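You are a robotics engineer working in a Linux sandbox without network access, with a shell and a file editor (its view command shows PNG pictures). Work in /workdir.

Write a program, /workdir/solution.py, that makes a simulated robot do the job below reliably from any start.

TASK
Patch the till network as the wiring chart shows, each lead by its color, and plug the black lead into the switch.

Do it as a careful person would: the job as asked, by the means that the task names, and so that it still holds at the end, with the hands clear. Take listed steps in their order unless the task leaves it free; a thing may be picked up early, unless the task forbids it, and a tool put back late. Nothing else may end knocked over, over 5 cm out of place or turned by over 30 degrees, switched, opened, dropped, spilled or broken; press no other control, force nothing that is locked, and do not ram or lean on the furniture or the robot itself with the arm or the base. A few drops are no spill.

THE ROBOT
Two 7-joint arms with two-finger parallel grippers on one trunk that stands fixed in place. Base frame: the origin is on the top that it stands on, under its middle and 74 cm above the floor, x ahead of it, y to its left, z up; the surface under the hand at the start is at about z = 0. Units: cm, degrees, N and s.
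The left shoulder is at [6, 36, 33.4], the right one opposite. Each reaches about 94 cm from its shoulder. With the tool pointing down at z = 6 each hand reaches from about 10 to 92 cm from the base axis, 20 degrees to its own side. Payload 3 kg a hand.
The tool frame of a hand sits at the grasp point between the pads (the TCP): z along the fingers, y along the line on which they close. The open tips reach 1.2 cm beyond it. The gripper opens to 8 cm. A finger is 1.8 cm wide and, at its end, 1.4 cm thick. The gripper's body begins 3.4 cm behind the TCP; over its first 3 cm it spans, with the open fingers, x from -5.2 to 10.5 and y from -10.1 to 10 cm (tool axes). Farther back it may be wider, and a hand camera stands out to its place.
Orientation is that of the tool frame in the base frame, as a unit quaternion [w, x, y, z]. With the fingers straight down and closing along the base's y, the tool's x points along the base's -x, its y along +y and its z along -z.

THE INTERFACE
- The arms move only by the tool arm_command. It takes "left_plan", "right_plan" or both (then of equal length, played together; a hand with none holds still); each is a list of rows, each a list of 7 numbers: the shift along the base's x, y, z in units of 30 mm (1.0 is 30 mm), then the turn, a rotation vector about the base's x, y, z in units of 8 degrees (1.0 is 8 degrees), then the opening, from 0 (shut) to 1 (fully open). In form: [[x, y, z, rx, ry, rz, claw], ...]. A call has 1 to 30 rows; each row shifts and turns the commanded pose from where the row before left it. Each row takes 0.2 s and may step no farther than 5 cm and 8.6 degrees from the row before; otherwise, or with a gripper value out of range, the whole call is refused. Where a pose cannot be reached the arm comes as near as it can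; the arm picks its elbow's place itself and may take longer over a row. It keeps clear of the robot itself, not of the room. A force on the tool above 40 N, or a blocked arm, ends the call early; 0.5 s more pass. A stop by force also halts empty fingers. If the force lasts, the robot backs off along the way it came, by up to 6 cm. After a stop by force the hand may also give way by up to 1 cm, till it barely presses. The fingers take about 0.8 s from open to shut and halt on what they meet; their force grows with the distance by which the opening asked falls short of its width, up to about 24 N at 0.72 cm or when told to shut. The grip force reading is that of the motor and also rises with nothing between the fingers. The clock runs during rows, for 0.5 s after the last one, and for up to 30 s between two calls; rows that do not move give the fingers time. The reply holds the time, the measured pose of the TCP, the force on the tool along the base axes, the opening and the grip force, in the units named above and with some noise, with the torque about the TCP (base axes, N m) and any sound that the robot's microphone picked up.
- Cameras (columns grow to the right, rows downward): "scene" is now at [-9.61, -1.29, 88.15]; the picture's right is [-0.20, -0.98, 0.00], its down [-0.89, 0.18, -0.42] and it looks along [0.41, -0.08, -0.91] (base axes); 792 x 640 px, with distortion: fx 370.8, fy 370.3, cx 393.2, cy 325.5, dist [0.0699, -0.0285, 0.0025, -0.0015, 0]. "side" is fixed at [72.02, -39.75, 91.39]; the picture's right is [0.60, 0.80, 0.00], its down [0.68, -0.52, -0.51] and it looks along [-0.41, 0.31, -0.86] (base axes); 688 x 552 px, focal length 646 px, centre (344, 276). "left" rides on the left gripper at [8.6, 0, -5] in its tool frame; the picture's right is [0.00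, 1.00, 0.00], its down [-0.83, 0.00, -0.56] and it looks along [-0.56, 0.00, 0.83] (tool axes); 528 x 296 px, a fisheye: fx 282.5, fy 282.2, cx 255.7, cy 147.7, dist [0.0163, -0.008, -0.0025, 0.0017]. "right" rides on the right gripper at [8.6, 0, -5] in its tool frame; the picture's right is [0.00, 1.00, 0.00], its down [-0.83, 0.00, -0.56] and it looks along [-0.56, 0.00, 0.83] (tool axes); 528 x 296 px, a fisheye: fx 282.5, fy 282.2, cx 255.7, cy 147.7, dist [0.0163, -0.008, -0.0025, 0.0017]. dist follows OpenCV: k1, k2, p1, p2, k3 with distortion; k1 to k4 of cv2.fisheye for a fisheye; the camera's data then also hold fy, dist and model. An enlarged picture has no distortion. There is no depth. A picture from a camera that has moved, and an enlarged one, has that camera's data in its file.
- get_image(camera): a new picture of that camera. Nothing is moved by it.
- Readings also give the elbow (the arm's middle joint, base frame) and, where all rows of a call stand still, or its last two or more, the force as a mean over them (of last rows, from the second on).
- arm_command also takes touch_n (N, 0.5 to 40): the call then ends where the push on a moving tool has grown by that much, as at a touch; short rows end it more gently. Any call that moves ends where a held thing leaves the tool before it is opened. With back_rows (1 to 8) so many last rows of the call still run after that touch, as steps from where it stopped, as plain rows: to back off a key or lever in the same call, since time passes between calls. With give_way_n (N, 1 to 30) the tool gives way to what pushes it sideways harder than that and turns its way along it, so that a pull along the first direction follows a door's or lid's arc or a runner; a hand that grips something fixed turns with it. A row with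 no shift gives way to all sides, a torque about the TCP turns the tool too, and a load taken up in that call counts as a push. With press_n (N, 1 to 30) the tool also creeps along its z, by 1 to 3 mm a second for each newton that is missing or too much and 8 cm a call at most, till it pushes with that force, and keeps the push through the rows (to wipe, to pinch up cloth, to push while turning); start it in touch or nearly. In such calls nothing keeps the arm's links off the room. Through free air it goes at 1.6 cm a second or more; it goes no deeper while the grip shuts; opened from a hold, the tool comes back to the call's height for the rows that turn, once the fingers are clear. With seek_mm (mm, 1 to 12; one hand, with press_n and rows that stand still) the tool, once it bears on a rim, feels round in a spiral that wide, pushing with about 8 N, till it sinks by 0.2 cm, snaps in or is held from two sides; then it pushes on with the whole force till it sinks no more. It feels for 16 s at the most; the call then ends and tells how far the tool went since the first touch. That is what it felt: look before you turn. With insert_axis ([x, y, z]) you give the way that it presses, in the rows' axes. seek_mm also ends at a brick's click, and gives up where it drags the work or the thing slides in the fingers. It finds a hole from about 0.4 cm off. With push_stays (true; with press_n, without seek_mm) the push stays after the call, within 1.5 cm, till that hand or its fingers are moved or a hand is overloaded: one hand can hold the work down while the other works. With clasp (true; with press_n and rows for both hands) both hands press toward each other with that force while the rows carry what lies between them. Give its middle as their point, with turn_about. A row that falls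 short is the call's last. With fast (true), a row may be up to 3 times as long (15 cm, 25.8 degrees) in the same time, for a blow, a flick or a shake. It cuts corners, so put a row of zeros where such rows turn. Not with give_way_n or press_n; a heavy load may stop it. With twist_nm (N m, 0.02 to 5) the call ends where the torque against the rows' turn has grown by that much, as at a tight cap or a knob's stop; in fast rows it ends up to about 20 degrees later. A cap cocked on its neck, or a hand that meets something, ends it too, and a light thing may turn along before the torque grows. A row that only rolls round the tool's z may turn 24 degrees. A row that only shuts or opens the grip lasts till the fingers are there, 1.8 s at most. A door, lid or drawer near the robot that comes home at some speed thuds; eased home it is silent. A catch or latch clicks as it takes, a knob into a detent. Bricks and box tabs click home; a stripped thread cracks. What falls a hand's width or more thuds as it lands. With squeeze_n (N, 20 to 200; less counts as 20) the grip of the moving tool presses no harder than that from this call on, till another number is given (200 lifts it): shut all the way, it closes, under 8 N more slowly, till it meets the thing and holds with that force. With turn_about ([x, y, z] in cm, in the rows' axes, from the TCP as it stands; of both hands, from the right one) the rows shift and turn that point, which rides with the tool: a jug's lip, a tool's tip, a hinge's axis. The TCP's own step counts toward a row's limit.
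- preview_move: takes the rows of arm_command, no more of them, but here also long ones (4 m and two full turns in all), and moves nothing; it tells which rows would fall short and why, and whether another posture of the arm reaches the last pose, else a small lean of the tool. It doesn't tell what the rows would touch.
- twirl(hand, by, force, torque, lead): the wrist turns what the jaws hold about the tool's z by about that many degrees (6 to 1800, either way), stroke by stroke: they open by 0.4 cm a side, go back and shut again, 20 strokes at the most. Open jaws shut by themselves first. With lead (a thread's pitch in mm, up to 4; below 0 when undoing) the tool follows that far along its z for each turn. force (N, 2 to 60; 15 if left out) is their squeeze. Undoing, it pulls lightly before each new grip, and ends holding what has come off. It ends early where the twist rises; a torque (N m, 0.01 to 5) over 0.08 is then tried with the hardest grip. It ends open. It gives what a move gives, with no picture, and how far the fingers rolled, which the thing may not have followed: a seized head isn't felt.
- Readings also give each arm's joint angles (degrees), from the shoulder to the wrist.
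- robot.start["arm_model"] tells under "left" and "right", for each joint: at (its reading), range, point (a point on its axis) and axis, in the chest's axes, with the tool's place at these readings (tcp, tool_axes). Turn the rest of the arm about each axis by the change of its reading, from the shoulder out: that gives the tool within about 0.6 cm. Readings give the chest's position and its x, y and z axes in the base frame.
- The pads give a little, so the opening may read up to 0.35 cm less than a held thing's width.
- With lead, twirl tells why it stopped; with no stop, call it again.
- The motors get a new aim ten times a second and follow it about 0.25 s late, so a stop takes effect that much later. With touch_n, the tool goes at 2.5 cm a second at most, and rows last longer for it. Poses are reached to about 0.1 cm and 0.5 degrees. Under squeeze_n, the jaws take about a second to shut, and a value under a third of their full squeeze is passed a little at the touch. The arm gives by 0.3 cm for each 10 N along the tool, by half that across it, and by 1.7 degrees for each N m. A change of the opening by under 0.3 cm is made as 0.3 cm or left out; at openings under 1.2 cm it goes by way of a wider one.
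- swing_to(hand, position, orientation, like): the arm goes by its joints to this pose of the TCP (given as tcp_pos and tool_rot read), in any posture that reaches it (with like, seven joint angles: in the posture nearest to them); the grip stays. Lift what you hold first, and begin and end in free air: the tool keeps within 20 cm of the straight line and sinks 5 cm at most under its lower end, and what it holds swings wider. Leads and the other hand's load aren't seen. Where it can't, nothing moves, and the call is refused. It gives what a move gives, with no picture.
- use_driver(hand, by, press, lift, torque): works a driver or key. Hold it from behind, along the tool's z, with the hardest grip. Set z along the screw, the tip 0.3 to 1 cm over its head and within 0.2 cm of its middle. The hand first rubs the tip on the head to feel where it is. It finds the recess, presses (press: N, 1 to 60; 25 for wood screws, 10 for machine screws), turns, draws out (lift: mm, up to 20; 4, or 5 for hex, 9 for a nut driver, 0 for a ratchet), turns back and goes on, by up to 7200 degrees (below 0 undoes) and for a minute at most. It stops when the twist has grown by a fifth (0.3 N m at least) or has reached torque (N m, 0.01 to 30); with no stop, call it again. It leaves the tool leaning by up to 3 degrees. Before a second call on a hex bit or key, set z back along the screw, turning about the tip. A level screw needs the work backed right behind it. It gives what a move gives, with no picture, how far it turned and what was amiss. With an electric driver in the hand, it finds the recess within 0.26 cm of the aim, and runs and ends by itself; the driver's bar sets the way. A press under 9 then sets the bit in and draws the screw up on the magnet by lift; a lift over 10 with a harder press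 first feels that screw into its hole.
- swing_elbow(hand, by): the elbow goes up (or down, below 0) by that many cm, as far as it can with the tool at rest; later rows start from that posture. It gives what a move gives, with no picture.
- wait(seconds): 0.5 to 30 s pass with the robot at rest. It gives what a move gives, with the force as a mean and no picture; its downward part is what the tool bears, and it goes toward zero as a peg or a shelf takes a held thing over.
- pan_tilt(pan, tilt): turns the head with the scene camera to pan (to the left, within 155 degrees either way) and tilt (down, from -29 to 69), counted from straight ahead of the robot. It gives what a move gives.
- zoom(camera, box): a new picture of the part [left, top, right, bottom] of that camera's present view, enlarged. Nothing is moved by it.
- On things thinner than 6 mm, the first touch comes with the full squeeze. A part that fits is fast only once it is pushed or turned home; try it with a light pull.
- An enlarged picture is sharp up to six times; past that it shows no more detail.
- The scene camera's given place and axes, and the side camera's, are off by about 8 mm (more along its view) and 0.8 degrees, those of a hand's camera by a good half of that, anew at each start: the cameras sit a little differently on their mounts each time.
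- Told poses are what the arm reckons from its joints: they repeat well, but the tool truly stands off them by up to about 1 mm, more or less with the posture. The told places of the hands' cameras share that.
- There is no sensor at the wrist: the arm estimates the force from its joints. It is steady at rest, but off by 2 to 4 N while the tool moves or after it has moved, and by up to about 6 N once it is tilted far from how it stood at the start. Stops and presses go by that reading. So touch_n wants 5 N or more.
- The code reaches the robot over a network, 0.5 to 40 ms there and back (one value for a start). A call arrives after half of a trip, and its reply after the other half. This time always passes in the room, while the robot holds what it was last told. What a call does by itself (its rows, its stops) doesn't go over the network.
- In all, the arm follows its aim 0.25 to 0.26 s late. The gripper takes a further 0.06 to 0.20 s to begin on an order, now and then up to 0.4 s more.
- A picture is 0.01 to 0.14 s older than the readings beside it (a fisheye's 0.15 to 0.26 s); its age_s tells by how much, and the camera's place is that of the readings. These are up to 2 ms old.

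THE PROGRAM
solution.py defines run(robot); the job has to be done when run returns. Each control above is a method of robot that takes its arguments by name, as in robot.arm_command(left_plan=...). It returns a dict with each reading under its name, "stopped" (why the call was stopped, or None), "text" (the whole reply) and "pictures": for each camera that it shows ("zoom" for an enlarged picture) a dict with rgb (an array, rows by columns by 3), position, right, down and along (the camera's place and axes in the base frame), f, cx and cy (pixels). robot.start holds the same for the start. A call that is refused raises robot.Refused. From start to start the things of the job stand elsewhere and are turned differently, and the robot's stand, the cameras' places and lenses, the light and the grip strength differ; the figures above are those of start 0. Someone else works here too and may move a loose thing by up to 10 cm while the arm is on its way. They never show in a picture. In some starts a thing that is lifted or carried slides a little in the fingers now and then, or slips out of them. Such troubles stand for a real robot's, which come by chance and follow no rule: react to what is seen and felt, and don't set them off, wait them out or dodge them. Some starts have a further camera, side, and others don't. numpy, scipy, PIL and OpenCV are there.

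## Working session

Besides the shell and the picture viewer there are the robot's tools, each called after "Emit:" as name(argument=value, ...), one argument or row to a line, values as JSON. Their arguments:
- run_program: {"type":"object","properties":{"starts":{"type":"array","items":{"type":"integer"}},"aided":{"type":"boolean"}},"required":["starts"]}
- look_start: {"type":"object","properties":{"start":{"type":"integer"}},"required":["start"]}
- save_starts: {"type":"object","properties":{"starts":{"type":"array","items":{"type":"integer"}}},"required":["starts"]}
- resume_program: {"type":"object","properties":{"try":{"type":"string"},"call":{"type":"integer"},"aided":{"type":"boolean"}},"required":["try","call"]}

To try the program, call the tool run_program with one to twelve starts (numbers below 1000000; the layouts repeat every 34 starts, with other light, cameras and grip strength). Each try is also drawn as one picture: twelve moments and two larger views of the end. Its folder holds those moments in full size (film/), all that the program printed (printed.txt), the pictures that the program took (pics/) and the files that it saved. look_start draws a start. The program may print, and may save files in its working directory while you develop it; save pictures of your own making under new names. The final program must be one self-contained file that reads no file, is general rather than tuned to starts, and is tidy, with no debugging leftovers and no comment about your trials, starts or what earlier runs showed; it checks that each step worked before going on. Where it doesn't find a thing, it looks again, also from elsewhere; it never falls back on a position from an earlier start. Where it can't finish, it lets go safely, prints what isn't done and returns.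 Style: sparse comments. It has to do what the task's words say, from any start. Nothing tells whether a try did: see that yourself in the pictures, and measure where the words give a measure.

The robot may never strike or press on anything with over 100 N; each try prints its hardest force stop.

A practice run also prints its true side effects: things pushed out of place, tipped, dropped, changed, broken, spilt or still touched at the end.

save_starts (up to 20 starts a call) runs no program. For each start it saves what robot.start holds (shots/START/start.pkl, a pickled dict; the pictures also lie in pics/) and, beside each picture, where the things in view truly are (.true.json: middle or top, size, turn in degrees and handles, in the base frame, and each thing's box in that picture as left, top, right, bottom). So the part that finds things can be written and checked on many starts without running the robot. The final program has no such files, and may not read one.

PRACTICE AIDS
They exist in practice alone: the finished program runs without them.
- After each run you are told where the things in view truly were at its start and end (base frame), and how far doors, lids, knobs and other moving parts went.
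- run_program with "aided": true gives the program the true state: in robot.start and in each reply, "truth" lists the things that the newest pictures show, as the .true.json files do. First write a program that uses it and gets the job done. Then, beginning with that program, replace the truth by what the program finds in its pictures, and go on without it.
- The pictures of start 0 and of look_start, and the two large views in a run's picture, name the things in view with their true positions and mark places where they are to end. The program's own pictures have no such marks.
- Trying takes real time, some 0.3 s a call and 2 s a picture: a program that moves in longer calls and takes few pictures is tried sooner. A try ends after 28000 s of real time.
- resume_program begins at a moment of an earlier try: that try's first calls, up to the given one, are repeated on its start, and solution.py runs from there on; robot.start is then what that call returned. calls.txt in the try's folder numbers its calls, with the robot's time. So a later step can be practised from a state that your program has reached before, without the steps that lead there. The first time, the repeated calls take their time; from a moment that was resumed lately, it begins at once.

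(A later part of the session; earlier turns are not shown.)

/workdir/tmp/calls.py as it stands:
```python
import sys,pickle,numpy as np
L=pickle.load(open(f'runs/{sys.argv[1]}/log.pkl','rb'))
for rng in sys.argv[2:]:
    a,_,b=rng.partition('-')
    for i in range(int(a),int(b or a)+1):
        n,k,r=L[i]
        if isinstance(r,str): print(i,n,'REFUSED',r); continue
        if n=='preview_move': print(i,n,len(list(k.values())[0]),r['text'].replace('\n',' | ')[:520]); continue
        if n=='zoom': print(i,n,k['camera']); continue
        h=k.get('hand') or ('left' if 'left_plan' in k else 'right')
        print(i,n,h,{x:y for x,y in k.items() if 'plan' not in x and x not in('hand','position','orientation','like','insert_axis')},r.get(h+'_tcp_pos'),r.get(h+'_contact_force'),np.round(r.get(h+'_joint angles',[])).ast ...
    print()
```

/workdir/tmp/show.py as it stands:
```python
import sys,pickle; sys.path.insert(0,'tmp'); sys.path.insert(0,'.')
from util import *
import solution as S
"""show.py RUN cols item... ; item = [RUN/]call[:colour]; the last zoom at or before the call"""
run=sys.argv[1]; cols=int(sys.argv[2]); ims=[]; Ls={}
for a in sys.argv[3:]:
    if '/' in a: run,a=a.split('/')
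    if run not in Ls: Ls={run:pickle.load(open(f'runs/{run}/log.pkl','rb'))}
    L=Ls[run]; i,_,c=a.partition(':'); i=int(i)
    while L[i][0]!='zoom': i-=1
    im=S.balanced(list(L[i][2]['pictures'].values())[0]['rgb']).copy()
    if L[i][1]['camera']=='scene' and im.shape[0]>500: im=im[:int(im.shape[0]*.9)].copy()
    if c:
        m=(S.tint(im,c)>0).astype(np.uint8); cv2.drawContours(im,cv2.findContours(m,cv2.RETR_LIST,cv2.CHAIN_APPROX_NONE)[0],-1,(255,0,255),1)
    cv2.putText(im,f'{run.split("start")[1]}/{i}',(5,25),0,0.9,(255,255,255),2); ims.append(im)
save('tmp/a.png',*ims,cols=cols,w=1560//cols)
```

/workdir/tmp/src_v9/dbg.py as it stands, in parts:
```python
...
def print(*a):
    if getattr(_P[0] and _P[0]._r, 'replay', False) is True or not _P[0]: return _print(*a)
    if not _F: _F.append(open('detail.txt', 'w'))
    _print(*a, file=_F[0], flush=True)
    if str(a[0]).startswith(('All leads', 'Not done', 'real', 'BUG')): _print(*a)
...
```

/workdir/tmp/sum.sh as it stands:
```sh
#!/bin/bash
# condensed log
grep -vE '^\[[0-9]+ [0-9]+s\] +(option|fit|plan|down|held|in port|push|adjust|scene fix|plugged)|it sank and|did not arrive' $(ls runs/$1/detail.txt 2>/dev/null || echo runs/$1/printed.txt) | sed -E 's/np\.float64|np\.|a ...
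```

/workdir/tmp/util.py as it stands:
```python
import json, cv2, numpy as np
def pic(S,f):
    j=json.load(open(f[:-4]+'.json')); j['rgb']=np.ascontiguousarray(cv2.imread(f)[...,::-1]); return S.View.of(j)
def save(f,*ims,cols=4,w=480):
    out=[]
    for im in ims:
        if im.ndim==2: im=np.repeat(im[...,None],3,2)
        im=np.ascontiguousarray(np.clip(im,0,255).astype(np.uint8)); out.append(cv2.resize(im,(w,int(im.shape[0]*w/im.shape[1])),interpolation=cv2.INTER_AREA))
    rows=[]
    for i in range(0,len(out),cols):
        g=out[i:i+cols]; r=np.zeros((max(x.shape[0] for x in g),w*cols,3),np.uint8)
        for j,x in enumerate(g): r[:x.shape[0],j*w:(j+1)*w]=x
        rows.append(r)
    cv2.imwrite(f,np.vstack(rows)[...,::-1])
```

Emit:
run_program(
  starts=[56,57,58,59,60,61,62,63,64,65,66,67],
)

```text
start 56: the program ran to its end; ended at 572 s after 314 calls; force stops 0; side effects: none; picture: runs/036_start56/film.png
truly, at the start (base frame, cm): yellow patch lead middle [35.6, 17.6, 0.3]; yellow plug middle [36.3, 41.4, 0.7], turned -3.0 degrees; yellow plug middle [32.2, -6.1, 0.7], turned 166.0 degrees; green patch lead middle [16.0, 1.5, 0.3]; green plug middle [17.7, 25.4, 0.7], turned -4.0 degrees; green plug middle [14.2, -22.3, 0.7], turned 176.0 degrees; red patch lead middle [34.2, 11.9, 0.5]; red plug middle [29.6, 35.3, 0.7], turned 10.0 degrees; red plug middle [37.7, -11.7, 0.7], turned -175.0 degrees; black power lead middle [28.8, -28.0, 0.6]; black plug middle [30.4, -21.1, 0.7], turned -68.0 degrees; wiring chart middle [60.6, -1.7, 13.3], turned -91.0 degrees; faucet lever middle [38.6, -40.2, 0.8], turned 0.0 degrees; chrome spout nut middle [43.6, -48.0, 0.6], turned -90.0 degrees; red valve cartridge middle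 [35.8, -48.0, 2.7], turned -70.0 degrees; chrome valve cover middle [43.6, -55.5, 1.6], turned -90.0 degrees
truly, at the end (base frame, cm): yellow patch lead middle [29.4, 10.7, 2.0]; yellow plug middle [38.9, 27.1, 3.4], turned -89.0 degrees; yellow plug middle [38.8, -5.6, 3.4], turned -93.0 degrees; green patch lead middle [26.7, 12.2, 1.7]; green plug middle [38.9, 22.7, 3.4], turned -89.0 degrees; green plug middle [38.9, 2.7, 3.4], turned -90.0 degrees; red patch lead middle [28.2, 3.9, 1.5]; red plug middle [38.9, 18.3, 3.4], turned -89.0 degrees; red plug middle [38.9, -9.9, 3.4], turned -90.0 degrees; black power lead middle [31.1, -21.8, 1.4]; black plug middle [38.7, -15.7, 3.4], turned -90.0 degrees; chrome valve cover middle [43.6, -55.5, 1.6], turned -90.0 degrees; bonnet nut middle [35.8, -55.5, 0.8], turned -90.0 degrees; swing spout middle [24.5, -77.8, 3.5], turned 0.0 degrees; rubber valve seat middle [28.0, -55.5, 0.8], turned -90.0 degrees; white bearing ring middle [26.0, -62.5, 0.4], turned -90.0 degrees
truly, parts that move: line laser power switch turns from 0 (shut) to 50 (open) degrees: -0 at the start, -0 to -0 on the way, -0 at the end
All leads are plugged in as the chart shows.
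real 855 cpu 34 calls 315

start 57: the program ran to its end; ended at 578 s after 319 calls; force stops 0; side effects: none; picture: runs/036_start57/film.png
truly, at the start (base frame, cm): yellow patch lead middle [21.9, 3.4, 0.3]; yellow plug middle [16.5, 26.7, 0.7], turned 10.0 degrees; yellow plug middle [28.3, -19.7, 0.7], turned -167.0 degrees; green patch lead middle [23.8, 4.3, 0.5]; green plug middle [24.1, 27.8, 0.7], turned 9.0 degrees; green plug middle [20.7, -19.3, 0.7], turned 174.0 degrees; red patch lead middle [35.8, 17.4, 0.3]; red plug middle [36.3, 41.3, 0.7], turned -1.0 degrees; red plug middle [35.2, -6.5, 0.7], turned 179.0 degrees; black power lead middle [30.1, -28.7, 0.6]; black plug middle [33.8, -23.3, 0.7], turned -75.0 degrees; wiring chart middle [60.6, 6.7, 13.3], turned -89.0 degrees; faucet lever middle [38.6, -40.2, 0.8], turned 0.0 degrees; chrome spout nut middle [43.6, -48.0, 0.6], turned -90.0 degrees; red valve cartridge middle [35.8, -48.0, 2.7], turned -70.0 degrees
truly, at the end (base frame, cm): yellow patch lead middle [29.6, 10.4, 2.0]; yellow plug middle [38.9, 27.1, 3.4], turned -88.0 degrees; yellow plug middle [38.9, -5.7, 3.4], turned -92.0 degrees; green patch lead middle [28.7, 8.9, 2.2]; green plug middle [38.9, 22.7, 3.4], turned -88.0 degrees; green plug middle [38.9, 2.7, 3.4], turned -90.0 degrees; red patch lead middle [28.2, 4.1, 1.5]; red plug middle [38.9, 18.3, 3.4], turned -89.0 degrees; red plug middle [38.9, -9.9, 3.4], turned -91.0 degrees; black power lead middle [31.1, -21.9, 1.4]; black plug middle [38.7, -15.7, 3.4], turned -91.0 degrees; chrome valve cover middle [43.6, -55.5, 1.6], turned -90.0 degrees; bonnet nut middle [35.8, -55.5, 0.8], turned -90.0 degrees; swing spout middle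 [24.5, -77.8, 3.5], turned 0.0 degrees; rubber valve seat middle [28.0, -55.5, 0.8], turned -90.0 degrees; white bearing ring middle [26.0, -62.5, 0.4], turned -90.0 degrees
All leads are plugged in as the chart shows.
real 978 cpu 34 calls 320

start 58: the program ran to its end; ended at 1401 s after 754 calls; force stops 0; side effects: none; picture: runs/036_start58/film.png
truly, at the start (base frame, cm): yellow patch lead middle [36.5, 8.0, 0.5]; yellow plug middle [32.7, 31.2, 0.7], turned 18.0 degrees; yellow plug middle [36.8, -15.9, 0.7], turned -178.0 degrees; green patch lead middle [20.3, 2.7, 0.3]; green plug middle [19.6, 26.6, 0.7], turned 2.0 degrees; green plug middle [20.9, -21.2, 0.7], turned -178.0 degrees; red patch lead middle [35.0, 16.4, 0.3]; red plug middle [39.9, 39.6, 0.7], turned -5.0 degrees; red plug middle [29.4, -6.7, 0.7], turned 169.0 degrees; black power lead middle [29.8, -30.7, 0.6]; black plug middle [32.1, -26.9, 0.7], turned -76.0 degrees; wiring chart middle [61.3, 3.3, 13.3], turned -87.0 degrees; faucet lever middle [38.6, -40.2, 0.8], turned 0.0 degrees; chrome spout nut middle [43.6, -48.0, 0.6], turned -90.0 degrees; red valve cartridge middle [35.8, -48.0, 2.7], turned -70.0 degrees; chrome valve cover middle [43.6, -55.5, 1.6], turned -90.0 degrees
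truly, at the end (base frame, cm): yellow patch lead middle [29.6, 10.0, 1.9]; yellow plug middle [38.9, 27.0, 3.4], turned -88.0 degrees; yellow plug middle [38.9, -5.7, 3.4], turned -92.0 degrees; green patch lead middle [27.0, 11.9, 2.6]; green plug middle [38.9, 22.7, 3.4], turned 91.0 degrees; green plug middle [38.8, 2.7, 3.4], turned -89.0 degrees; red patch lead middle [28.8, 6.1, 1.6]; red plug middle [38.9, 18.3, 3.4], turned -92.0 degrees; red plug middle [38.8, -9.9, 3.4], turned -92.0 degrees; black power lead middle [31.1, -21.5, 1.5]; black plug middle [38.7, -15.7, 3.4], turned -90.0 degrees; chrome valve cover middle [43.6, -55.5, 1.6], turned -90.0 degrees; bonnet nut middle [35.8, -55.5, 0.8], turned -90.0 degrees; swing spout middle [24.5, -77.8, 3.5], turned 0.0 degrees; rubber valve seat middle [28.0, -55.5, 0.8], turned -90.0 degrees; white bearing ring middle [26.0, -62.5, 0.4], turned -90.0 degrees
truly, parts that move: line laser power switch turns from 0 (shut) to 50 (open) degrees: -0 at the start, -0 to -0 on the way, -0 at the end
All leads are plugged in as the chart shows.
real 1999 cpu 69 calls 755

start 59: the program ran to its end; ended at 721 s after 394 calls; force stops 0; side effects: none; picture: runs/036_start59/film.png
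truly, at the start (base frame, cm): yellow patch lead middle [22.2, -3.0, 0.3]; yellow plug middle [24.5, 20.6, 0.7], turned 1.0 degrees; yellow plug middle [19.9, -26.6, 0.7], turned 179.0 degrees; green patch lead middle [23.2, 3.6, 0.5]; green plug middle [20.2, 27.3, 0.7], turned 1.0 degrees; green plug middle [25.6, -20.2, 0.7], turned -179.0 degrees; red patch lead middle [31.7, 10.8, 0.3]; red plug middle [28.6, 34.5, 0.7], turned 7.0 degrees; red plug middle [34.7, -12.9, 0.7], turned -173.0 degrees; black power lead middle [30.9, -31.0, 0.6]; black plug middle [33.9, -26.0, 0.7], turned -62.0 degrees; wiring chart middle [61.0, 2.2, 13.3], turned -92.0 degrees; line laser power switch middle [98.4, -31.0, 44.4], turned to -0.0 degrees (shut 0.0, open 50.0); chrome spout nut middle [43.6, -48.0, 0.6], turned -90.0 degrees; faucet lever middle [38.6, -40.2, 0.8], turned 0.0 degrees; chrome valve cover middle [43.6, -55.5, 1.6], turned -90.0 degrees
truly, at the end (base frame, cm): yellow patch lead middle [29.5, 10.8, 2.5]; yellow plug middle [38.9, 27.1, 3.4], turned 91.0 degrees; yellow plug middle [38.9, -5.7, 3.4], turned 89.0 degrees; green patch lead middle [26.7, 12.2, 1.7]; green plug middle [38.9, 22.7, 3.4], turned -90.0 degrees; green plug middle [38.9, 2.7, 3.4], turned -89.0 degrees; red patch lead middle [28.1, 3.8, 1.7]; red plug middle [38.9, 18.3, 3.4], turned -88.0 degrees; red plug middle [38.8, -9.8, 3.4], turned -92.0 degrees; black power lead middle [31.1, -21.5, 1.3]; black plug middle [38.7, -15.7, 3.4], turned -90.0 degrees; chrome valve cover middle [43.6, -55.5, 1.6], turned -90.0 degrees; bonnet nut middle [35.8, -55.5, 0.8], turned -90.0 degrees; swing spout middle [24.5, -77.8, 3.5], turned 0.0 degrees; rubber valve seat middle [28.0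, -55.5, 0.8], turned -90.0 degrees; white bearing ring middle [26.0, -62.5, 0.4], turned -90.0 degrees
truly, parts that move: line laser power switch turns from 0 (shut) to 50 (open) degrees: -0 at the start, -0 to -0 on the way, -0 at the end
All leads are plugged in as the chart shows.
real 1079 cpu 42 calls 395

start 60: the program ran to its end; ended at 614 s after 336 calls; force stops 0; side effects: none; picture: runs/036_start60/film.png
truly, at the start (base frame, cm): yellow patch lead middle [32.9, 9.8, 0.3]; yellow plug middle [26.7, 32.9, 0.7], turned 11.0 degrees; yellow plug middle [36.9, -13.7, 0.7], turned -179.0 degrees; green patch lead middle [16.9, -1.2, 0.3]; green plug middle [11.2, 22.0, 0.7], turned 14.0 degrees; green plug middle [22.4, -24.4, 0.7], turned -166.0 degrees; red patch lead middle [31.5, 4.9, 0.5]; red plug middle [34.1, 28.2, 0.7], turned 4.0 degrees; red plug middle [25.1, -18.1, 0.7], turned 165.0 degrees; black power lead middle [30.3, -27.9, 0.6]; black plug middle [34.2, -20.6, 0.7], turned -62.0 degrees; wiring chart middle [60.9, -6.7, 13.3], turned -91.0 degrees; faucet lever middle [38.6, -40.2, 0.8], turned 0.0 degrees
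truly, at the end (base frame, cm): yellow patch lead middle [29.6, 10.6, 1.6]; yellow plug middle [38.9, 27.1, 3.4], turned -89.0 degrees; yellow plug middle [38.9, -5.7, 3.4], turned -92.0 degrees; green patch lead middle [26.7, 12.2, 1.8]; green plug middle [38.9, 22.7, 3.4], turned -90.0 degrees; green plug middle [38.9, 2.7, 3.4], turned -90.0 degrees; red patch lead middle [29.7, 2.1, 1.9]; red plug middle [38.9, 18.3, 3.4], turned -90.0 degrees; red plug middle [38.9, -9.9, 3.4], turned -91.0 degrees; black power lead middle [31.1, -21.9, 1.5]; black plug middle [38.7, -15.7, 3.4], turned -90.0 degrees; chrome valve cover middle [43.6, -55.5, 1.6], turned -90.0 degrees; bonnet nut middle [35.8, -55.5, 0.8], turned -90.0 degrees; swing spout middle [24.5, -77.8, 3.5], turned 0.0 degrees; rubber valve seat middle [28.0, -55.5, 0.8], turned -90.0 degrees; white bearing ring middle [26.0, -62.5, 0.4], turned -90.0 degrees
truly, parts that move: line laser power switch turns from 0 (shut) to 50 (open) degrees: -0 at the start, -0 to -0 on the way, -0 at the end
All leads are plugged in as the chart shows.
real 922 cpu 38 calls 337

start 61: the program ran to its end; ended at 1113 s after 580 calls; force stops 1, the hardest at 40 N; side effects: none; picture: runs/036_start61/film.png
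truly, at the start (base frame, cm): yellow patch lead middle [29.9, 27.3, 0.5]; yellow plug middle [28.8, 51.2, 0.7], turned 0.0 degrees; yellow plug middle [32.0, 3.5, 0.7], turned -176.0 degrees; green patch lead middle [23.6, 27.8, 0.3]; green plug middle [23.2, 51.7, 0.7], turned 1.0 degrees; green plug middle [23.8, 3.9, 0.7], turned -179.0 degrees; red patch lead middle [29.4, 20.2, 0.4]; red plug middle [30.8, 44.0, 0.7], turned -5.0 degrees; red plug middle [29.5, -3.7, 0.7], turned -178.0 degrees; black power lead middle [25.1, -16.4, 0.6]; black plug middle [30.0, -9.6, 0.7], turned -73.0 degrees; wiring chart middle [56.7, 13.5, 13.3], turned -90.0 degrees; line laser power switch middle [93.4, -21.0, 44.4], turned to -0.0 degrees (shut 0.0, open 50.0)
truly, at the end (base frame, cm): yellow patch lead middle [24.6, 20.6, 1.6]; yellow plug middle [33.9, 37.1, 3.4], turned -88.0 degrees; yellow plug middle [33.9, 4.3, 3.4], turned -92.0 degrees; green patch lead middle [21.7, 21.9, 1.7]; green plug middle [33.9, 32.7, 3.4], turned -88.0 degrees; green plug middle [33.9, 12.7, 3.4], turned -89.0 degrees; red patch lead middle [24.3, 12.2, 2.1]; red plug middle [33.9, 28.3, 3.4], turned -88.0 degrees; red plug middle [33.9, 0.1, 3.4], turned -91.0 degrees; black power lead middle [26.1, -12.0, 1.3]; black plug middle [33.7, -5.7, 3.4], turned -90.0 degrees; faucet leaflet middle [55.4, -68.0, 13.3], turned -90.0 degrees; swing spout middle [19.5, -67.8, 3.5], turned 0.0 degrees; chrome valve cover middle [38.6, -45.5, 1.6], turned -90.0 degrees; bonnet nut middle [30.8, -45.5, 0.8], turned -90.0 degrees; white bearing ring middle [21.0, -52.5, 0.4], turned -90.0 degrees
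truly, parts that move: line laser power switch turns from 0 (shut) to 50 (open) degrees: -0 at the start, -0 to -0 on the way, -0 at the end; line laser pendulum lock turns from 0 (shut) to 50 (open) degrees: -0 at the start, -0 to -0 on the way, -0 at the end
All leads are plugged in as the chart shows.
real 1512 cpu 73 calls 581

start 62: the program ran to its end; ended at 476 s after 268 calls; force stops 0; side effects: none; picture: runs/036_start62/film.png
truly, at the start (base frame, cm): yellow patch lead middle [21.3, 1.2, 0.5]; yellow plug middle [12.2, 22.3, 0.7], turned 35.0 degrees; yellow plug middle [19.1, -21.4, 0.7], turned 153.0 degrees; green patch lead middle [15.3, -0.6, 0.3]; green plug middle [20.5, 22.7, 0.7], turned -11.0 degrees; green plug middle [11.3, -24.1, 0.7], turned 171.0 degrees; red patch lead middle [30.3, 11.8, 0.3]; red plug middle [32.4, 35.6, 0.7], turned -5.0 degrees; red plug middle [28.0, -12.0, 0.7], turned 175.0 degrees; black power lead middle [30.8, -31.3, 0.6]; black plug middle [33.5, -26.6, 0.7], turned -64.0 degrees; wiring chart middle [61.4, 2.0, 13.3], turned -90.0 degrees; chrome spout nut middle [43.6, -48.0, 0.6], turned -90.0 degrees; faucet lever middle [38.6, -40.2, 0.8], turned 0.0 degrees; chrome valve cover middle [43.6, -55.5, 1.6], turned -90.0 degrees; red valve cartridge middle [35.8, -48.0, 2.7], turned -70.0 degrees
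truly, at the end (base frame, cm): yellow patch lead middle [29.4, 10.6, 2.3]; yellow plug middle [38.9, 27.1, 3.4], turned -89.0 degrees; yellow plug middle [38.9, -5.7, 3.4], turned -91.0 degrees; green patch lead middle [26.7, 12.2, 1.7]; green plug middle [38.8, 22.7, 3.4], turned -90.0 degrees; green plug middle [38.9, 2.7, 3.4], turned -90.0 degrees; red patch lead middle [28.2, 4.0, 1.6]; red plug middle [38.9, 18.3, 3.4], turned -89.0 degrees; red plug middle [38.9, -9.9, 3.4], turned -91.0 degrees; black power lead middle [31.1, -21.5, 1.4]; black plug middle [38.7, -15.7, 3.4], turned -90.0 degrees; chrome valve cover middle [43.6, -55.5, 1.6], turned -90.0 degrees; bonnet nut middle [35.8, -55.5, 0.8], turned -90.0 degrees; swing spout middle [24.5, -77.8, 3.5], turned 0.0 degrees; rubber valve seat middle [28.0, -55.5, 0.8], turned -90.0 degrees; white bearing ring middle [26.0, -62.5, 0.4], turned -90.0 degrees
All leads are plugged in as the chart shows.
real 751 cpu 25 calls 269

start 63: the program ran to its end; ended at 834 s after 449 calls; force stops 0; side effects: none; picture: runs/036_start63/film.png
truly, at the start (base frame, cm): yellow patch lead middle [29.1, -1.0, 0.5]; yellow plug middle [16.0, 17.8, 0.7], turned 49.0 degrees; yellow plug middle [33.1, -23.9, 0.7], turned 178.0 degrees; green patch lead middle [21.9, -10.2, 0.4]; green plug middle [30.7, 11.7, 1.2], turned -34.0 degrees; green plug middle [19.0, -33.7, 0.7], turned 177.0 degrees; red patch lead middle [27.2, -4.2, 0.3]; red plug middle [29.2, 19.1, 0.7], turned 7.0 degrees; red plug middle [21.4, -27.3, 0.7], turned 167.0 degrees; black power lead middle [29.9, -33.2, 0.6]; black plug middle [33.8, -27.7, 0.7], turned -76.0 degrees; wiring chart middle [61.6,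 -3.1, 13.3], turned -88.0 degrees; chrome spout nut middle [43.6, -53.0, 0.6], turned -90.0 degrees; faucet lever middle [38.6, -45.2, 0.8], turned 0.0 degrees; red valve cartridge middle [35.8, -53.0, 2.7], turned -70.0 degrees; chrome valve cover middle [43.6, -60.5, 1.6], turned -90.0 degrees
truly, at the end (base frame, cm): yellow patch lead middle [29.6, 5.6, 1.7]; yellow plug middle [38.9, 22.1, 3.4], turned -89.0 degrees; yellow plug middle [38.8, -10.7, 3.4], turned -92.0 degrees; green patch lead middle [26.8, 7.2, 1.6]; green plug middle [38.9, 17.7, 3.4], turned -90.0 degrees; green plug middle [38.9, -2.3, 3.4], turned -90.0 degrees; red patch lead middle [28.1, -0.6, 2.5]; red plug middle [38.9, 13.3, 3.4], turned 91.0 degrees; red plug middle [38.9, -14.9, 3.4], turned 90.0 degrees; black power lead middle [31.1, -27.0, 1.4]; black plug middle [38.7, -20.7, 3.4], turned -90.0 degrees; chrome valve cover middle [43.6, -60.5, 1.6], turned -90.0 degrees; bonnet nut middle [35.8, -60.5, 0.8], turned -90.0 degrees; red valve cartridge middle [35.8, -53.0, 2.7], turned -70.0 degrees; rubber valve seat middle [28.0, -60.5, 0.8], turned -90.0 degrees; white bearing ring middle [26.0, -67.5, 0.4], turned -90.0 degrees
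truly, parts that move: line laser power switch turns from 0 (shut) to 50 (open) degrees: -0 at the start, -0 to -0 on the way, -0 at the end
All leads are plugged in as the chart shows.
real 1193 cpu 48 calls 450

start 64: the program ran to its end; ended at 698 s after 382 calls; force stops 0; side effects: none; picture: runs/036_start64/film.png
truly, at the start (base frame, cm): yellow patch lead middle [21.1, 5.8, 0.5]; yellow plug middle [15.9, 29.2, 0.7], turned 10.0 degrees; yellow plug middle [26.0, -17.6, 0.7], turned -171.0 degrees; green patch lead middle [22.1, -0.1, 0.3]; green plug middle [24.7, 23.2, 0.7], turned 5.0 degrees; green plug middle [19.0, -23.4, 0.7], turned -177.0 degrees; red patch lead middle [29.5, 14.3, 0.3]; red plug middle [29.9, 38.2, 0.7], turned -1.0 degrees; red plug middle [29.1, -9.6, 0.7], turned 179.0 degrees; black power lead middle [30.5, -24.8, 0.6]; black plug middle [34.3, -20.2, 0.7], turned -70.0 degrees; wiring chart middle [61.4, 5.5, 13.3], turned -88.0 degrees; chrome spout nut middle [43.6, -43.0, 0.6], turned -90.0 degrees; faucet lever middle [38.6, -35.2, 0.8], turned 0.0 degrees; chrome valve cover middle [43.6, -50.5, 1.6], turned -90.0 degrees; red valve cartridge middle [35.8, -43.0, 2.7], turned -70.0 degrees
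truly, at the end (base frame, cm): yellow patch lead middle [29.5, 15.7, 2.0]; yellow plug middle [38.9, 32.1, 3.4], turned -89.0 degrees; yellow plug middle [38.9, -0.7, 3.4], turned -92.0 degrees; green patch lead middle [26.7, 17.3, 1.7]; green plug middle [38.9, 27.7, 3.4], turned -90.0 degrees; green plug middle [38.9, 7.7, 3.4], turned -90.0 degrees; red patch lead middle [28.1, 8.8, 1.5]; red plug middle [38.9, 23.3, 3.4], turned -88.0 degrees; red plug middle [38.9, -4.9, 3.4], turned -90.0 degrees; black power lead middle [31.1, -16.4, 1.4]; black plug middle [38.7, -10.7, 3.4], turned -91.0 degrees; swing spout middle [24.5, -72.8, 3.5], turned 0.0 degrees; chrome valve cover middle [43.6, -50.5, 1.6], turned -90.0 degrees; bonnet nut middle [35.8, -50.5, 0.8], turned -90.0 degrees; white bearing ring middle [26.0, -57.5, 0.4], turned -90.0 degrees; faucet leaflet middle [60.4, -73.0, 13.3], turned -90.0 degrees
truly, parts that move: line laser power switch turns from 0 (shut) to 50 (open) degrees: -0 at the start, -0 to -0 on the way, -0 at the end
All leads are plugged in as the chart shows.
real 1095 cpu 38 calls 383

start 65: the program ran to its end; ended at 544 s after 308 calls; force stops 0; side effects: none; picture: runs/036_start65/film.png
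truly, at the start (base frame, cm): yellow patch lead middle [21.3, -2.0, 0.6]; yellow plug middle [23.5, 21.7, 0.7], turned -7.0 degrees; yellow plug middle [21.5, -25.7, 0.7], turned -173.0 degrees; green patch lead middle [14.7, 0.0, 0.3]; green plug middle [15.9, 23.8, 0.7], turned -3.0 degrees; green plug middle [13.4, -23.9, 0.7], turned 177.0 degrees; red patch lead middle [24.0, 7.3, 0.4]; red plug middle [31.1, 30.0, 0.7], turned -17.0 degrees; red plug middle [18.8, -15.9, 0.7], turned 171.0 degrees; black power lead middle [29.4, -28.5, 0.6]; black plug middle [31.7, -21.6, 0.7], turned -65.0 degrees; wiring chart middle [60.7, 0.2, 13.3], turned -89.0 degrees; faucet lever middle [38.6, -40.2, 0.8], turned 0.0 degrees; chrome spout nut middle [43.6, -48.0, 0.6], turned -90.0 degrees; red valve cartridge middle [35.8, -48.0, 2.7], turned -70.0 degrees; chrome valve cover middle [43.6, -55.5, 1.6], turned -90.0 degrees
truly, at the end (base frame, cm): yellow patch lead middle [29.5, 10.4, 2.0]; yellow plug middle [38.8, 27.0, 3.4], turned -88.0 degrees; yellow plug middle [38.9, -5.7, 3.4], turned -90.0 degrees; green patch lead middle [26.7, 12.3, 1.8]; green plug middle [38.9, 22.7, 3.4], turned -90.0 degrees; green plug middle [38.9, 2.7, 3.4], turned -90.0 degrees; red patch lead middle [28.2, 4.0, 1.6]; red plug middle [38.9, 18.3, 3.4], turned -90.0 degrees; red plug middle [38.9, -9.9, 3.4], turned -90.0 degrees; black power lead middle [31.1, -21.9, 1.4]; black plug middle [38.7, -15.7, 3.4], turned -90.0 degrees; chrome valve cover middle [43.6, -55.5, 1.6], turned -90.0 degrees; bonnet nut middle [35.8, -55.5, 0.8], turned -90.0 degrees; swing spout middle [24.5, -77.8, 3.5], turned 0.0 degrees; rubber valve seat middle [28.0, -55.5, 0.8], turned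 -90.0 degrees; white bearing ring middle [26.0, -62.5, 0.4], turned -90.0 degrees
truly, parts that move: line laser power switch turns from 0 (shut) to 50 (open) degrees: -0 at the start, -0 to -0 on the way, -0 at the end
All leads are plugged in as the chart shows.
real 854 cpu 34 calls 309

start 66: the program ran to its end; ended at 561 s after 317 calls; force stops 0; side effects: none; picture: runs/036_start66/film.png
truly, at the start (base frame, cm): yellow patch lead middle [27.0, 4.5, 0.3]; yellow plug middle [27.5, 28.3, 0.7], turned -1.0 degrees; yellow plug middle [26.5, -19.5, 0.7], turned 179.0 degrees; green patch lead middle [21.8, -2.3, 0.3]; green plug middle [24.0, 21.5, 0.7], turned -5.0 degrees; green plug middle [19.5, -26.1, 0.7], turned 175.0 degrees; red patch lead middle [35.2, 14.7, 0.3]; red plug middle [33.4, 38.5, 0.7], turned 4.0 degrees; red plug middle [37.0, -9.2, 0.7], turned -176.0 degrees; black power lead middle [29.6, -27.4, 0.6]; black plug middle [33.2, -20.9, 0.7], turned -72.0 degrees; wiring chart middle [60.8, -0.9, 13.3], turned -92.0 degrees; faucet lever middle [38.6, -40.2, 0.8], turned 0.0 degrees; chrome spout nut middle [43.6, -48.0, 0.6], turned -90.0 degrees; red valve cartridge middle [35.8, -48.0, 2.7], turned -70.0 degrees
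truly, at the end (base frame, cm): yellow patch lead middle [29.5, 10.6, 2.1]; yellow plug middle [38.9, 27.1, 3.4], turned -89.0 degrees; yellow plug middle [38.9, -5.7, 3.4], turned -92.0 degrees; green patch lead middle [26.7, 12.2, 1.8]; green plug middle [38.9, 22.7, 3.4], turned -89.0 degrees; green plug middle [38.8, 2.7, 3.4], turned -90.0 degrees; red patch lead middle [28.2, 3.8, 1.6]; red plug middle [38.9, 18.3, 3.4], turned -89.0 degrees; red plug middle [38.9, -9.9, 3.4], turned -90.0 degrees; black power lead middle [31.1, -21.9, 1.4]; black plug middle [38.7, -15.7, 3.4], turned -90.0 degrees; chrome valve cover middle [43.6, -55.5, 1.6], turned -90.0 degrees; bonnet nut middle [35.8, -55.5, 0.8], turned -90.0 degrees; swing spout middle [24.5, -77.8, 3.5], turned 0.0 degrees; rubber valve seat middle [28.0, -55.5, 0.8], turned -90.0 degrees; white bearing ring middle [26.0, -62.5, 0.4], turned -90.0 degrees
truly, parts that move: line laser power switch turns from 0 (shut) to 50 (open) degrees: -0 at the start, -0 to -0 on the way, -0 at the end
All leads are plugged in as the chart shows.
real 874 cpu 29 calls 318

start 67: the program ran to its end; ended at 501 s after 287 calls; force stops 0; side effects: none; picture: runs/036_start67/film.png
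truly, at the start (base frame, cm): yellow patch lead middle [23.6, 0.6, 0.5]; yellow plug middle [18.3, 23.9, 0.7], turned 8.0 degrees; yellow plug middle [27.1, -22.9, 0.7], turned 179.0 degrees; green patch lead middle [20.8, -1.7, 0.3]; green plug middle [24.8, 21.7, 0.7], turned -7.0 degrees; green plug middle [18.1, -25.3, 0.7], turned 178.0 degrees; red patch lead middle [33.8, 3.3, 0.3]; red plug middle [33.2, 27.2, 0.7], turned 1.0 degrees; red plug middle [34.4, -20.6, 0.7], turned -179.0 degrees; black power lead middle [30.0, -34.3, 0.6]; black plug middle [33.1, -28.6, 0.7], turned -64.0 degrees; wiring chart middle [60.4, -5.0, 13.3], turned -89.0 degrees; faucet lever middle [38.6, -45.2, 0.8], turned 0.0 degrees; chrome spout nut middle [43.6, -53.0, 0.6], turned -90.0 degrees; red valve cartridge middle [35.8, -53.0, 2.7], turned -70.0 degrees; chrome valve cover middle [43.6, -60.5, 1.6], turned -90.0 degrees
truly, at the end (base frame, cm): yellow patch lead middle [29.7, 5.2, 1.6]; yellow plug middle [38.9, 22.1, 3.4], turned -89.0 degrees; yellow plug middle [38.9, -10.7, 3.4], turned -91.0 degrees; green patch lead middle [26.7, 7.2, 1.7]; green plug middle [38.9, 17.7, 3.4], turned -89.0 degrees; green plug middle [38.9, -2.3, 3.4], turned -90.0 degrees; red patch lead middle [28.9, 0.8, 1.8]; red plug middle [38.9, 13.3, 3.4], turned -91.0 degrees; red plug middle [38.9, -14.9, 3.4], turned -90.0 degrees; black power lead middle [31.1, -26.5, 1.4]; black plug middle [38.7, -20.7, 3.4], turned -90.0 degrees; chrome valve cover middle [43.6, -60.5, 1.6], turned -90.0 degrees; bonnet nut middle [35.8, -60.5, 0.8], turned -90.0 degrees; red valve cartridge middle [35.8, -53.0, 2.7], turned -70.0 degrees; rubber valve seat middle [28.0, -60.5, 0.8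], turned -90.0 degrees; white bearing ring middle [26.0, -67.5, 0.4], turned -90.0 degrees
truly, parts that move: line laser power switch turns from 0 (shut) to 50 (open) degrees: -0 at the start, -0 to -0 on the way, -0 at the end
All leads are plugged in as the chart shows.
real 756 cpu 29 calls 288
```

```bash
cd /workdir && cp -r src tmp/src_v10 && tmp/sum.sh 036_start61 170 | grep -v destinations | head -90; grep -l BUG runs/036_*/printed.txt
```

```text
[45 63s] DO yellow 0 slide right [-6. -8. 1. 0. 0. 0.] False
the yellow lead cannot be taken that way
[63 111s] DO yellow 0 plug left [ -6. 13. 1. 91. -10. 0.] False
[74 126s] width 1.43
[83 140s] snagged [(0.0), (0.0), (0.0)] [ -5.31 14.77 10.96 74.97 -10.01 0.14] [ 0.9 1. -2.6]
[91 170s] DO yellow 0 plug left [ -5. 15. 1. -99. 7. 0.] False
[102 186s] width 1.43
[112 220s] snagged [(0.0), (0.0), (0.0)] [-16.52 -29.32 11. -70.46 6.74 -0. ] [ 3. 0.81 -1. ]
[116 234s] DO yellow 0 plug right [-19. -31. 1. 151. 0. 0.] True
[128 250s] width 1.43
[140 278s] depth 0.938 pitch 0 False [ 1.44 -0.04 0.08 -0.12 -1.29 0.96] [0.6 0.3 0.9] []
 # 141 None ['heard: snap']
 # 142  3 (right hand): the force on the tool passed its limit at 40 N 
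[148 305s] DO yellow 6 slide left [ -8. -33. 1. 0. 0. 0.] False
 # 159  7 (left hand): the force on the tool changed by as much as was asked []
 # 160  1 (left hand): the force on the tool changed by as much as was asked []
[162 327s] slid [-5.04 -0.07 0.01] [-1.6 -0.2 1.5]
[166 345s] DO yellow 6 cable left [-14. -29. 1. -74. 0. 0.] False
[178 362s] width 0.41
[187 376s] snagged [(0.0), (0.0), (0.0)] [-14.78 -25.84 7.32 -12.61 -0.09 -0.24] [ 0.69 2.4 -0.7 ]
[193 401s] DO yellow 6 plug left [ -8. -30. 1. -34. 7. 0.] True
[205 417s] width 1.43
[214 432s] depth 1.447 pitch 0 True [ 1.95 -0.05 -0.05 -0.39 -0.74 1.06] [-1.21 2.7 0. ] []
[219 451s] DO red 7 plug left [ -13. -39. 1. -106. 0. 0.] True
[231 466s] width 1.45
[240 482s] depth 1.433 pitch 0 True [ 1.93 -0.05 -0.06 -0.97 -1.03 0.57] [-0. 0.2 1.6] []
[245 503s] DO red 2 cable left [ -9. -35. 1. -40. 0. 0.] False
[257 518s] width 0.44
[257 518s] pulls [[ -8.36 -41.45 3.65 0.12 0. 0. ]]
[264 528s] snagged [(0.0), (0.0), (0.0)] [ -8.48 -41.48 11.04 0.13 -0.23 0.11] [ 0.3 0.2 -1.7]
[268 543s] DO red 2 cable left [ -17. -35. 1. -243. 0. 0.] False
[280 559s] width 0.42
[280 559s] pulls [[ -10.37 -48.23 2.96 -187.51 0. 0. ]]
[288 574s] snagged [(0.0), (0.0), (0.0)] [ -10.55 -48.44 11.09 -187.32 -0. 0. ] [ 1.4 1.1 -0.2]
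[292 588s] DO red 2 plug right [-11. -23. 2. 40. 0. 0.] True
[304 604s] width 1.43
[313 621s] depth 1.303 pitch 0 True [ 1.8 -0.06 0.06 -0.06 -2.36 -0.68] [-0.8 0.8 0.2] []
[323 654s] DO green 4 plug left [ -21. -30. 1. -115. 0. 0.] True
[335 668s] width 1.43
[344 688s] depth 1.423 pitch 0 True [ 1.92 -0.04 -0.09 -0.01 -0.8 0.57] [-0.4 0.7 0.6] []
[355 714s] DO green 1 plug left [ -11. 13. 2. -106. 14. 0.] False
[374 757s] DO green 1 plug left [-11. 13. 2. 74. -20. 0.] False
[385 768s] width 1.43
[394 783s] snagged [(0.0), (0.0), (0.0)] [ -5. 13.06 10.93 87.76 -19.87 0.08] [ 0.8 0.6 -1.4]
[402 810s] DO green 1 plug left [ -5. 12. 1. -114. 7. 0.] False
[413 824s] width 1.43
[422 839s] snagged [(0.0), (0.0), (0.0)] [ -4.88 10.68 11.04 -85.08 7.14 0.03] [ 0.8 -0.5 0.9]
[430 869s] DO green 1 plug left [ -5. 11. 1. 60. -10. 0.] False
[441 880s] width 1.43
[450 904s] snagged [(0.0), (0.0), (0.0)] [ -6.35 -15.92 11.06 -1.03 -9.98 -0.1 ] [ 2.8 -0.29 1.1 ]
[454 920s] DO green 1 plug right [ -7. -16. 1. -7. 0. 0.] True
[466 935s] width 1.43
[478 955s] depth 1.46 pitch 0 True [ 1.96 -0.04 -0.02 0.32 -0.67 -3.5 ] [ 1.3 0.6 -0.2] []
[503 996s] DO black 8 plug right [ -7. -46. 1. 28. 0. 0.] True
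[515 1009s] width 1.43
[525 1024s] snagged [(0.0), (0.0), (0.0)] [ -6.6 -46.02 11.04 0.48 -0. 0. ] [2.9 1.11 0. ]
[529 1038s] DO black 8 plug left [ -6. -46. 1. 9. 0. 0.] True
[541 1050s] width 1.45
[550 1066s] depth 1.028 pitch 0 True [ 1.53 -0.01 -0.02 -0.22 -1.29 0.1 ] [-0.7 0.8 2. ] []
All leads are plugged in as the chart shows.
real 1512 cpu 73 calls 581
```

```bash
cd /workdir && tmp/sum.sh 036_start58 130 | grep -v "destinations\|snagged\|width\|depth" | head -90; grep -c "left the tool\|slipped" runs/036_*/detail.txt | tr '\n' ' '; grep -h "heard" runs/036_*/detail.txt | sed -E 's/.*\[//' | sed -E 's/[0-9.]+//g' | sort | uniq -c
```

```text
[44 59s] DO red 2 plug left [ 0. 12. 1. 84. -10. 0.] True
[68 110s] DO red 7 plug left [ -10. -45. 1. -107. 0. 0.] True
 # 91 None ['heard: snap']
[97 170s] DO yellow 6 plug left [ -7. -41. 2. -57. 0. 9.] True
[123 221s] DO yellow 0 plug right [-8. 3. 2. 62. 7. -5.] True
[149 269s] DO green 4 plug left [-19. -47. 1. -87. 7. 0.] True
[175 327s] DO green 1 cable right [-22. -12. 1. 97. 0. 0.] False
[187 341s] pulls [[-24.1 -29.59 2.96 131.66 0. 0. ]]
[199 371s] DO green 1 plug right [-34. -10. 2. 92. 14. 0.] True
the right arm cannot get there
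[205 382s] DO green 1 cable right [-33. -17. 1. 100. 0. 0.] False
the right arm cannot get there
[211 393s] DO green 1 cable left [ -26. -28. 1. -221. 0. 0.] False
[223 408s] pulls [[ -15.44 -42.81 2.96 -187.99 0. 0. ]]
[247 457s] DO green 1 cable left [ -28. -37. 1. -174. 0. 0.] False
[272 507s] DO green 1 cable left [ -22. -43. 1. -137. 0. 0.] False
[297 554s] DO green 1 cable left [ -16. -47. 1. -124. 0. 0.] False
[322 598s] DO green 1 cable left [ -18. -43. 1. -106. 0. 0.] False
[347 645s] DO green 1 cable left [-23. -46. 1. -81. 12. 0.] False
[376 702s] DO green 1 plug left [-15. -33. 1. -39. 0. 0.] True
the green plug lies on its side
[388 727s] DO green 1 turn left [-24. -25. 1. -56. 0. 0.] False
[426 788s] DO green 1 plug left [-19. -28. 1. -65. 0. 0.] True
the green plug lies on its side
[438 815s] DO green 1 turn right [-24. -13. 1. 251. 0. 0.] False
 # 470 None ['heard: thud']
[473 874s] DO green 1 plug left [-20. -27. 1. -44. 0. 0.] True
the green plug lies on its side
[485 900s] DO green 1 turn right [-27. -16. 1. 265. 0. 0.] False
[511 958s] DO green 1 cable right [-30. -19. 1. 259. 0. 0.] False
the right arm cannot get there
[517 970s] DO green 1 cable right [-28. -15. 1. 227. 0. 0.] False
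[542 1020s] DO green 1 plug right [-25. -17. 1. 261. 0. 0.] True
the green plug lies on its side
[554 1047s] DO green 1 turn right [-16. -6. 1. 118. 0. 0.] False
[581 1104s] DO green 1 cable right [-18. -8. 1. 86. 0. 0.] False
[610 1155s] DO green 1 cable right [-14. -4. 1. 107. 0. 0.] False
[635 1205s] DO green 1 cable right [-19. -4. 1. 117. 12. 0.] False
[660 1254s] DO green 1 plug right [-20. -11. 1. 56. 0. 0.] True
[706 1324s] DO black 8 plug left [ -8. -54. 1. 10. 0. 0.] True
All leads are plugged in as the chart shows.
real 1999 cpu 69 calls 755
runs/036_start56/detail.txt:0 runs/036_start57/detail.txt:0 runs/036_start58/detail.txt:0 runs/036_start59/detail.txt:0 runs/036_start60/detail.txt:0 runs/036_start61/detail.txt:0 runs/036_start62/detail.txt:0 runs/036_start63/detail.txt:0 runs/036_start64/detail.txt:0 runs/036_start65/detail.txt:0 runs/036_start66/detail.txt:0 runs/036_start67/detail.txt:2      84 'heard: snap']
      1 'heard: thud']
```

```bash
cd /workdir && grep -A22 "DO green 1 turn right \[ *-24" runs/036_start58/detail.txt | cut -c1-190; python3 tmp/calls.py 036_start58 450-473 | cut -c1-220; grep -B2 -A3 "left the tool\|slipped" runs/036_start67/detail.txt | cut -c1-200
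```

```text
[438 815s] DO green 1 turn right [-24. -13.   1. 251.   0.   0.] False
[444 823s]    plan turn [-24.55 -12.76   1.98 245.33   0.     0.  ] 2.0 3.369
[447 825s]    plan turn [-24.51 -12.61   2.19 243.59   0.     0.  ] 2.0 3.545
[449 828s]    down [ 0.01 -0.02 -0.07] [-0.6 -0.5  0.3]
[450 829s]    width 0.41
[451 831s] destinations 66.0 186 [-19. -34. -86.] 19.9 0.67
[469 858s]    snagged [np.float64(0.0), np.float64(0.008), np.float64(0.0)] [-15.98 -18.94  10.98 273.81  -0.     0.  ] [ 0.1 -1.2 -1.1]
[469 858s] plugged {0, 2, 4, 6, 7} home {0, 2, 4, 6, 7}
   # 470 None ['heard: thud']
[473 874s]    option 14.4 green 1 [-18.76 -28.21 -44.41] plug left [-19.9  -27.09   1.33 -44.41   0.     0.  ] 3.0 True
[473 874s] DO green 1 plug left [-20. -27.   1. -44.   0.   0.] True
[478 882s]    fit [-18.68 -28.54   0.39 -45.86   8.59  -0.45] 0.81 1 []
[479 882s]    plan plug [-19.78 -27.41   1.33 -45.86   0.     0.  ] 3.0 1.523
[481 884s]    fit [-18.54 -28.63   0.4  -44.7   10.35   0.23] 0.88 1 []
the green plug lies on its side; looking again
[481 884s] plugged {0, 2, 4, 6, 7} home {0, 2, 4, 6, 7}
[485 900s]    option 15.0 green 1 [-18.76 -28.21 -44.41] turn right [-26.6  -16.37   1.26 265.34   0.     0.  ] 2.0 False
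[485 900s] DO green 1 turn right [-27. -16.   1. 265.   0.   0.] False
[491 909s]    plan turn [-27.   -15.47   2.33 240.52   0.     0.  ] 2.0 3.14
[494 911s]    plan turn [-27.07 -15.48   2.28 243.22   0.     0.  ] 2.0 2.658
[496 914s]    down [-0.03  0.09  0.04] [ 1.7 -1.6  0.5]
[497 915s]    width 0.42
[498 917s] destinations -66.0 22 [ -27.  -26. -132.] 30.2 0.63
450 arm_command right {} [14.9, 14.46, 2.12] [-1.1, -0.6, -0.2] [78, 30, 2, 133, -2, 18, -162] None
451 arm_command right {} [14.9, 14.46, 6.44] [0.4, 0.1, 0.2] [77, 23, 3, 134, -3, 23, -162] None
452 preview_move 30 right hand would fall short: row 19 (row 19: the arm would meet the robot's body; short by 0.9 cm and 0.0 degrees; another posture of the arm reaches the last pose)
453 preview_move 30 right hand would fall short: row 19 (row 19: the arm would meet the robot's body; short by 0.9 cm and 0.0 degrees; another posture of the arm reaches the last pose)
454 preview_move 30 right hand would fall short: row 19 (row 19: the arm would meet the robot's body; short by 0.9 cm and 0.0 degrees; another posture of the arm reaches the last pose)
455 preview_move 30 right hand would fall short: row 17, 18, 19 (row 17: the arm would meet the robot's body; short by 0.0 cm and 5.0 degrees; another posture of the arm reaches the last pose)
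456 preview_move 30 right hand would fall short: row 17, 18, 19, 20 (row 17: the arm would meet the robot's body; short by 0.0 cm and 5.0 degrees; another posture of the arm reaches the last pose)
457 preview_move 30 right hand would fall short: row 17, 18, 19, 20 (row 17: the arm would meet the robot's body; short by 0.0 cm and 5.0 degrees; another posture of the arm reaches the last pose)
458 preview_move 30 right hand would fall short: row 17 (row 17: the arm would meet the robot's body; short by 0.0 cm and 5.0 degrees; another posture of the arm reaches the last pose)
459 preview_move 30 right hand would fall short: row 17 (row 17: the arm would meet the robot's body; short by 0.0 cm and 5.0 degrees; another posture of the arm reaches the last pose)
460 preview_move 30 right hand would fall short: row 17 (row 17: the arm would meet the robot's body; short by 0.0 cm and 5.0 degrees; another posture of the arm reaches the last pose)
461 preview_move 30 every row is in reach
462 arm_command right {'touch_n': 15.0} [23.48, 8.15, 9.78] [3.2, -1.5, 2.3] [83, 23, 4, 138, -89, 66, -111] None
463 arm_command right {} [23.48, 8.15, 9.77] [2.5, -3.1, 2.3] [83, 23, 4, 138, -88, 66, -111] None
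464 arm_command right {'touch_n': 12} [23.48, 8.14, 3.47] [1.1, -0.7, 0.2] [50, 25, 15, 140, -21, 17, -190] None
465 arm_command right {} [23.49, 8.13, 3.5] [1.1, -0.8, 0.0] [50, 25, 15, 140, -21, 17, -190] None
466 arm_command right {'touch_n': 10} [23.43, 8.16, 4.79] [2.1, -0.4, -0.4] [49, 23, 16, 140, -20, 19, -191] None
467 arm_command right {} [23.43, 8.16, 4.78] [2.1, -0.5, -0.4] [49, 23, 16, 140, -20, 19, -191] None
468 arm_command right {'touch_n': 10} [23.42, 8.17, 10.98] [0.1, -1.2, -1.1] [43, 13, 24, 142, -12, 26, -197] None
469 zoom right
470 arm_command right {'touch_n': 15.0} [23.44, 8.17, 33.04] [-0.3, -0.5, 0.6] [44, -13, 23, 132, 6, 60, -190] None
471 swing_to right {} [48.56, -26.02, 35.5] [-0.5, -1.6, -0.5] [12, -20, 2, 136, 0, 64, -93] None
472 swing_to right {} [35.7, -62.84, 37.96] [0.1, 0.1, -1.4] [-40, -28, -2, 140, -1, 68, 1] None
473 zoom scene

[108 174s]    down [-0.   -0.01 -0.  ] [ 1.  -0.1  1.9]
[109 175s]    width 1.44
   # 110 stopped in row 4 (left hand): the held thing left the tool []
the left arm did not arrive (stopped in row 4 (left hand): the held thing left the tool; the commanded pose is now the measured one); looking again
[111 177s] plugged {2, 7} home {2, 7}
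[115 196s]    option 2.0 yellow 0 [-21.08   2.19 100.56] plug right [-20.76   0.47   1.51 100.56  14.     0.  ] 3.0 True
[115 196s]    option 3.8 yellow 6 [-10.92 -45.54 -75.34] plug left [ -11.32  -43.99    1.33 -255.34    0.      0.  ] 3.0 False
```

```bash
cd /workdir && python3 tmp/show.py 036_start58 2 469 473 && python3 -c "
from PIL import Image; print(Image.open('tmp/a.png').size)"
```

```text
(1560, 780)
```

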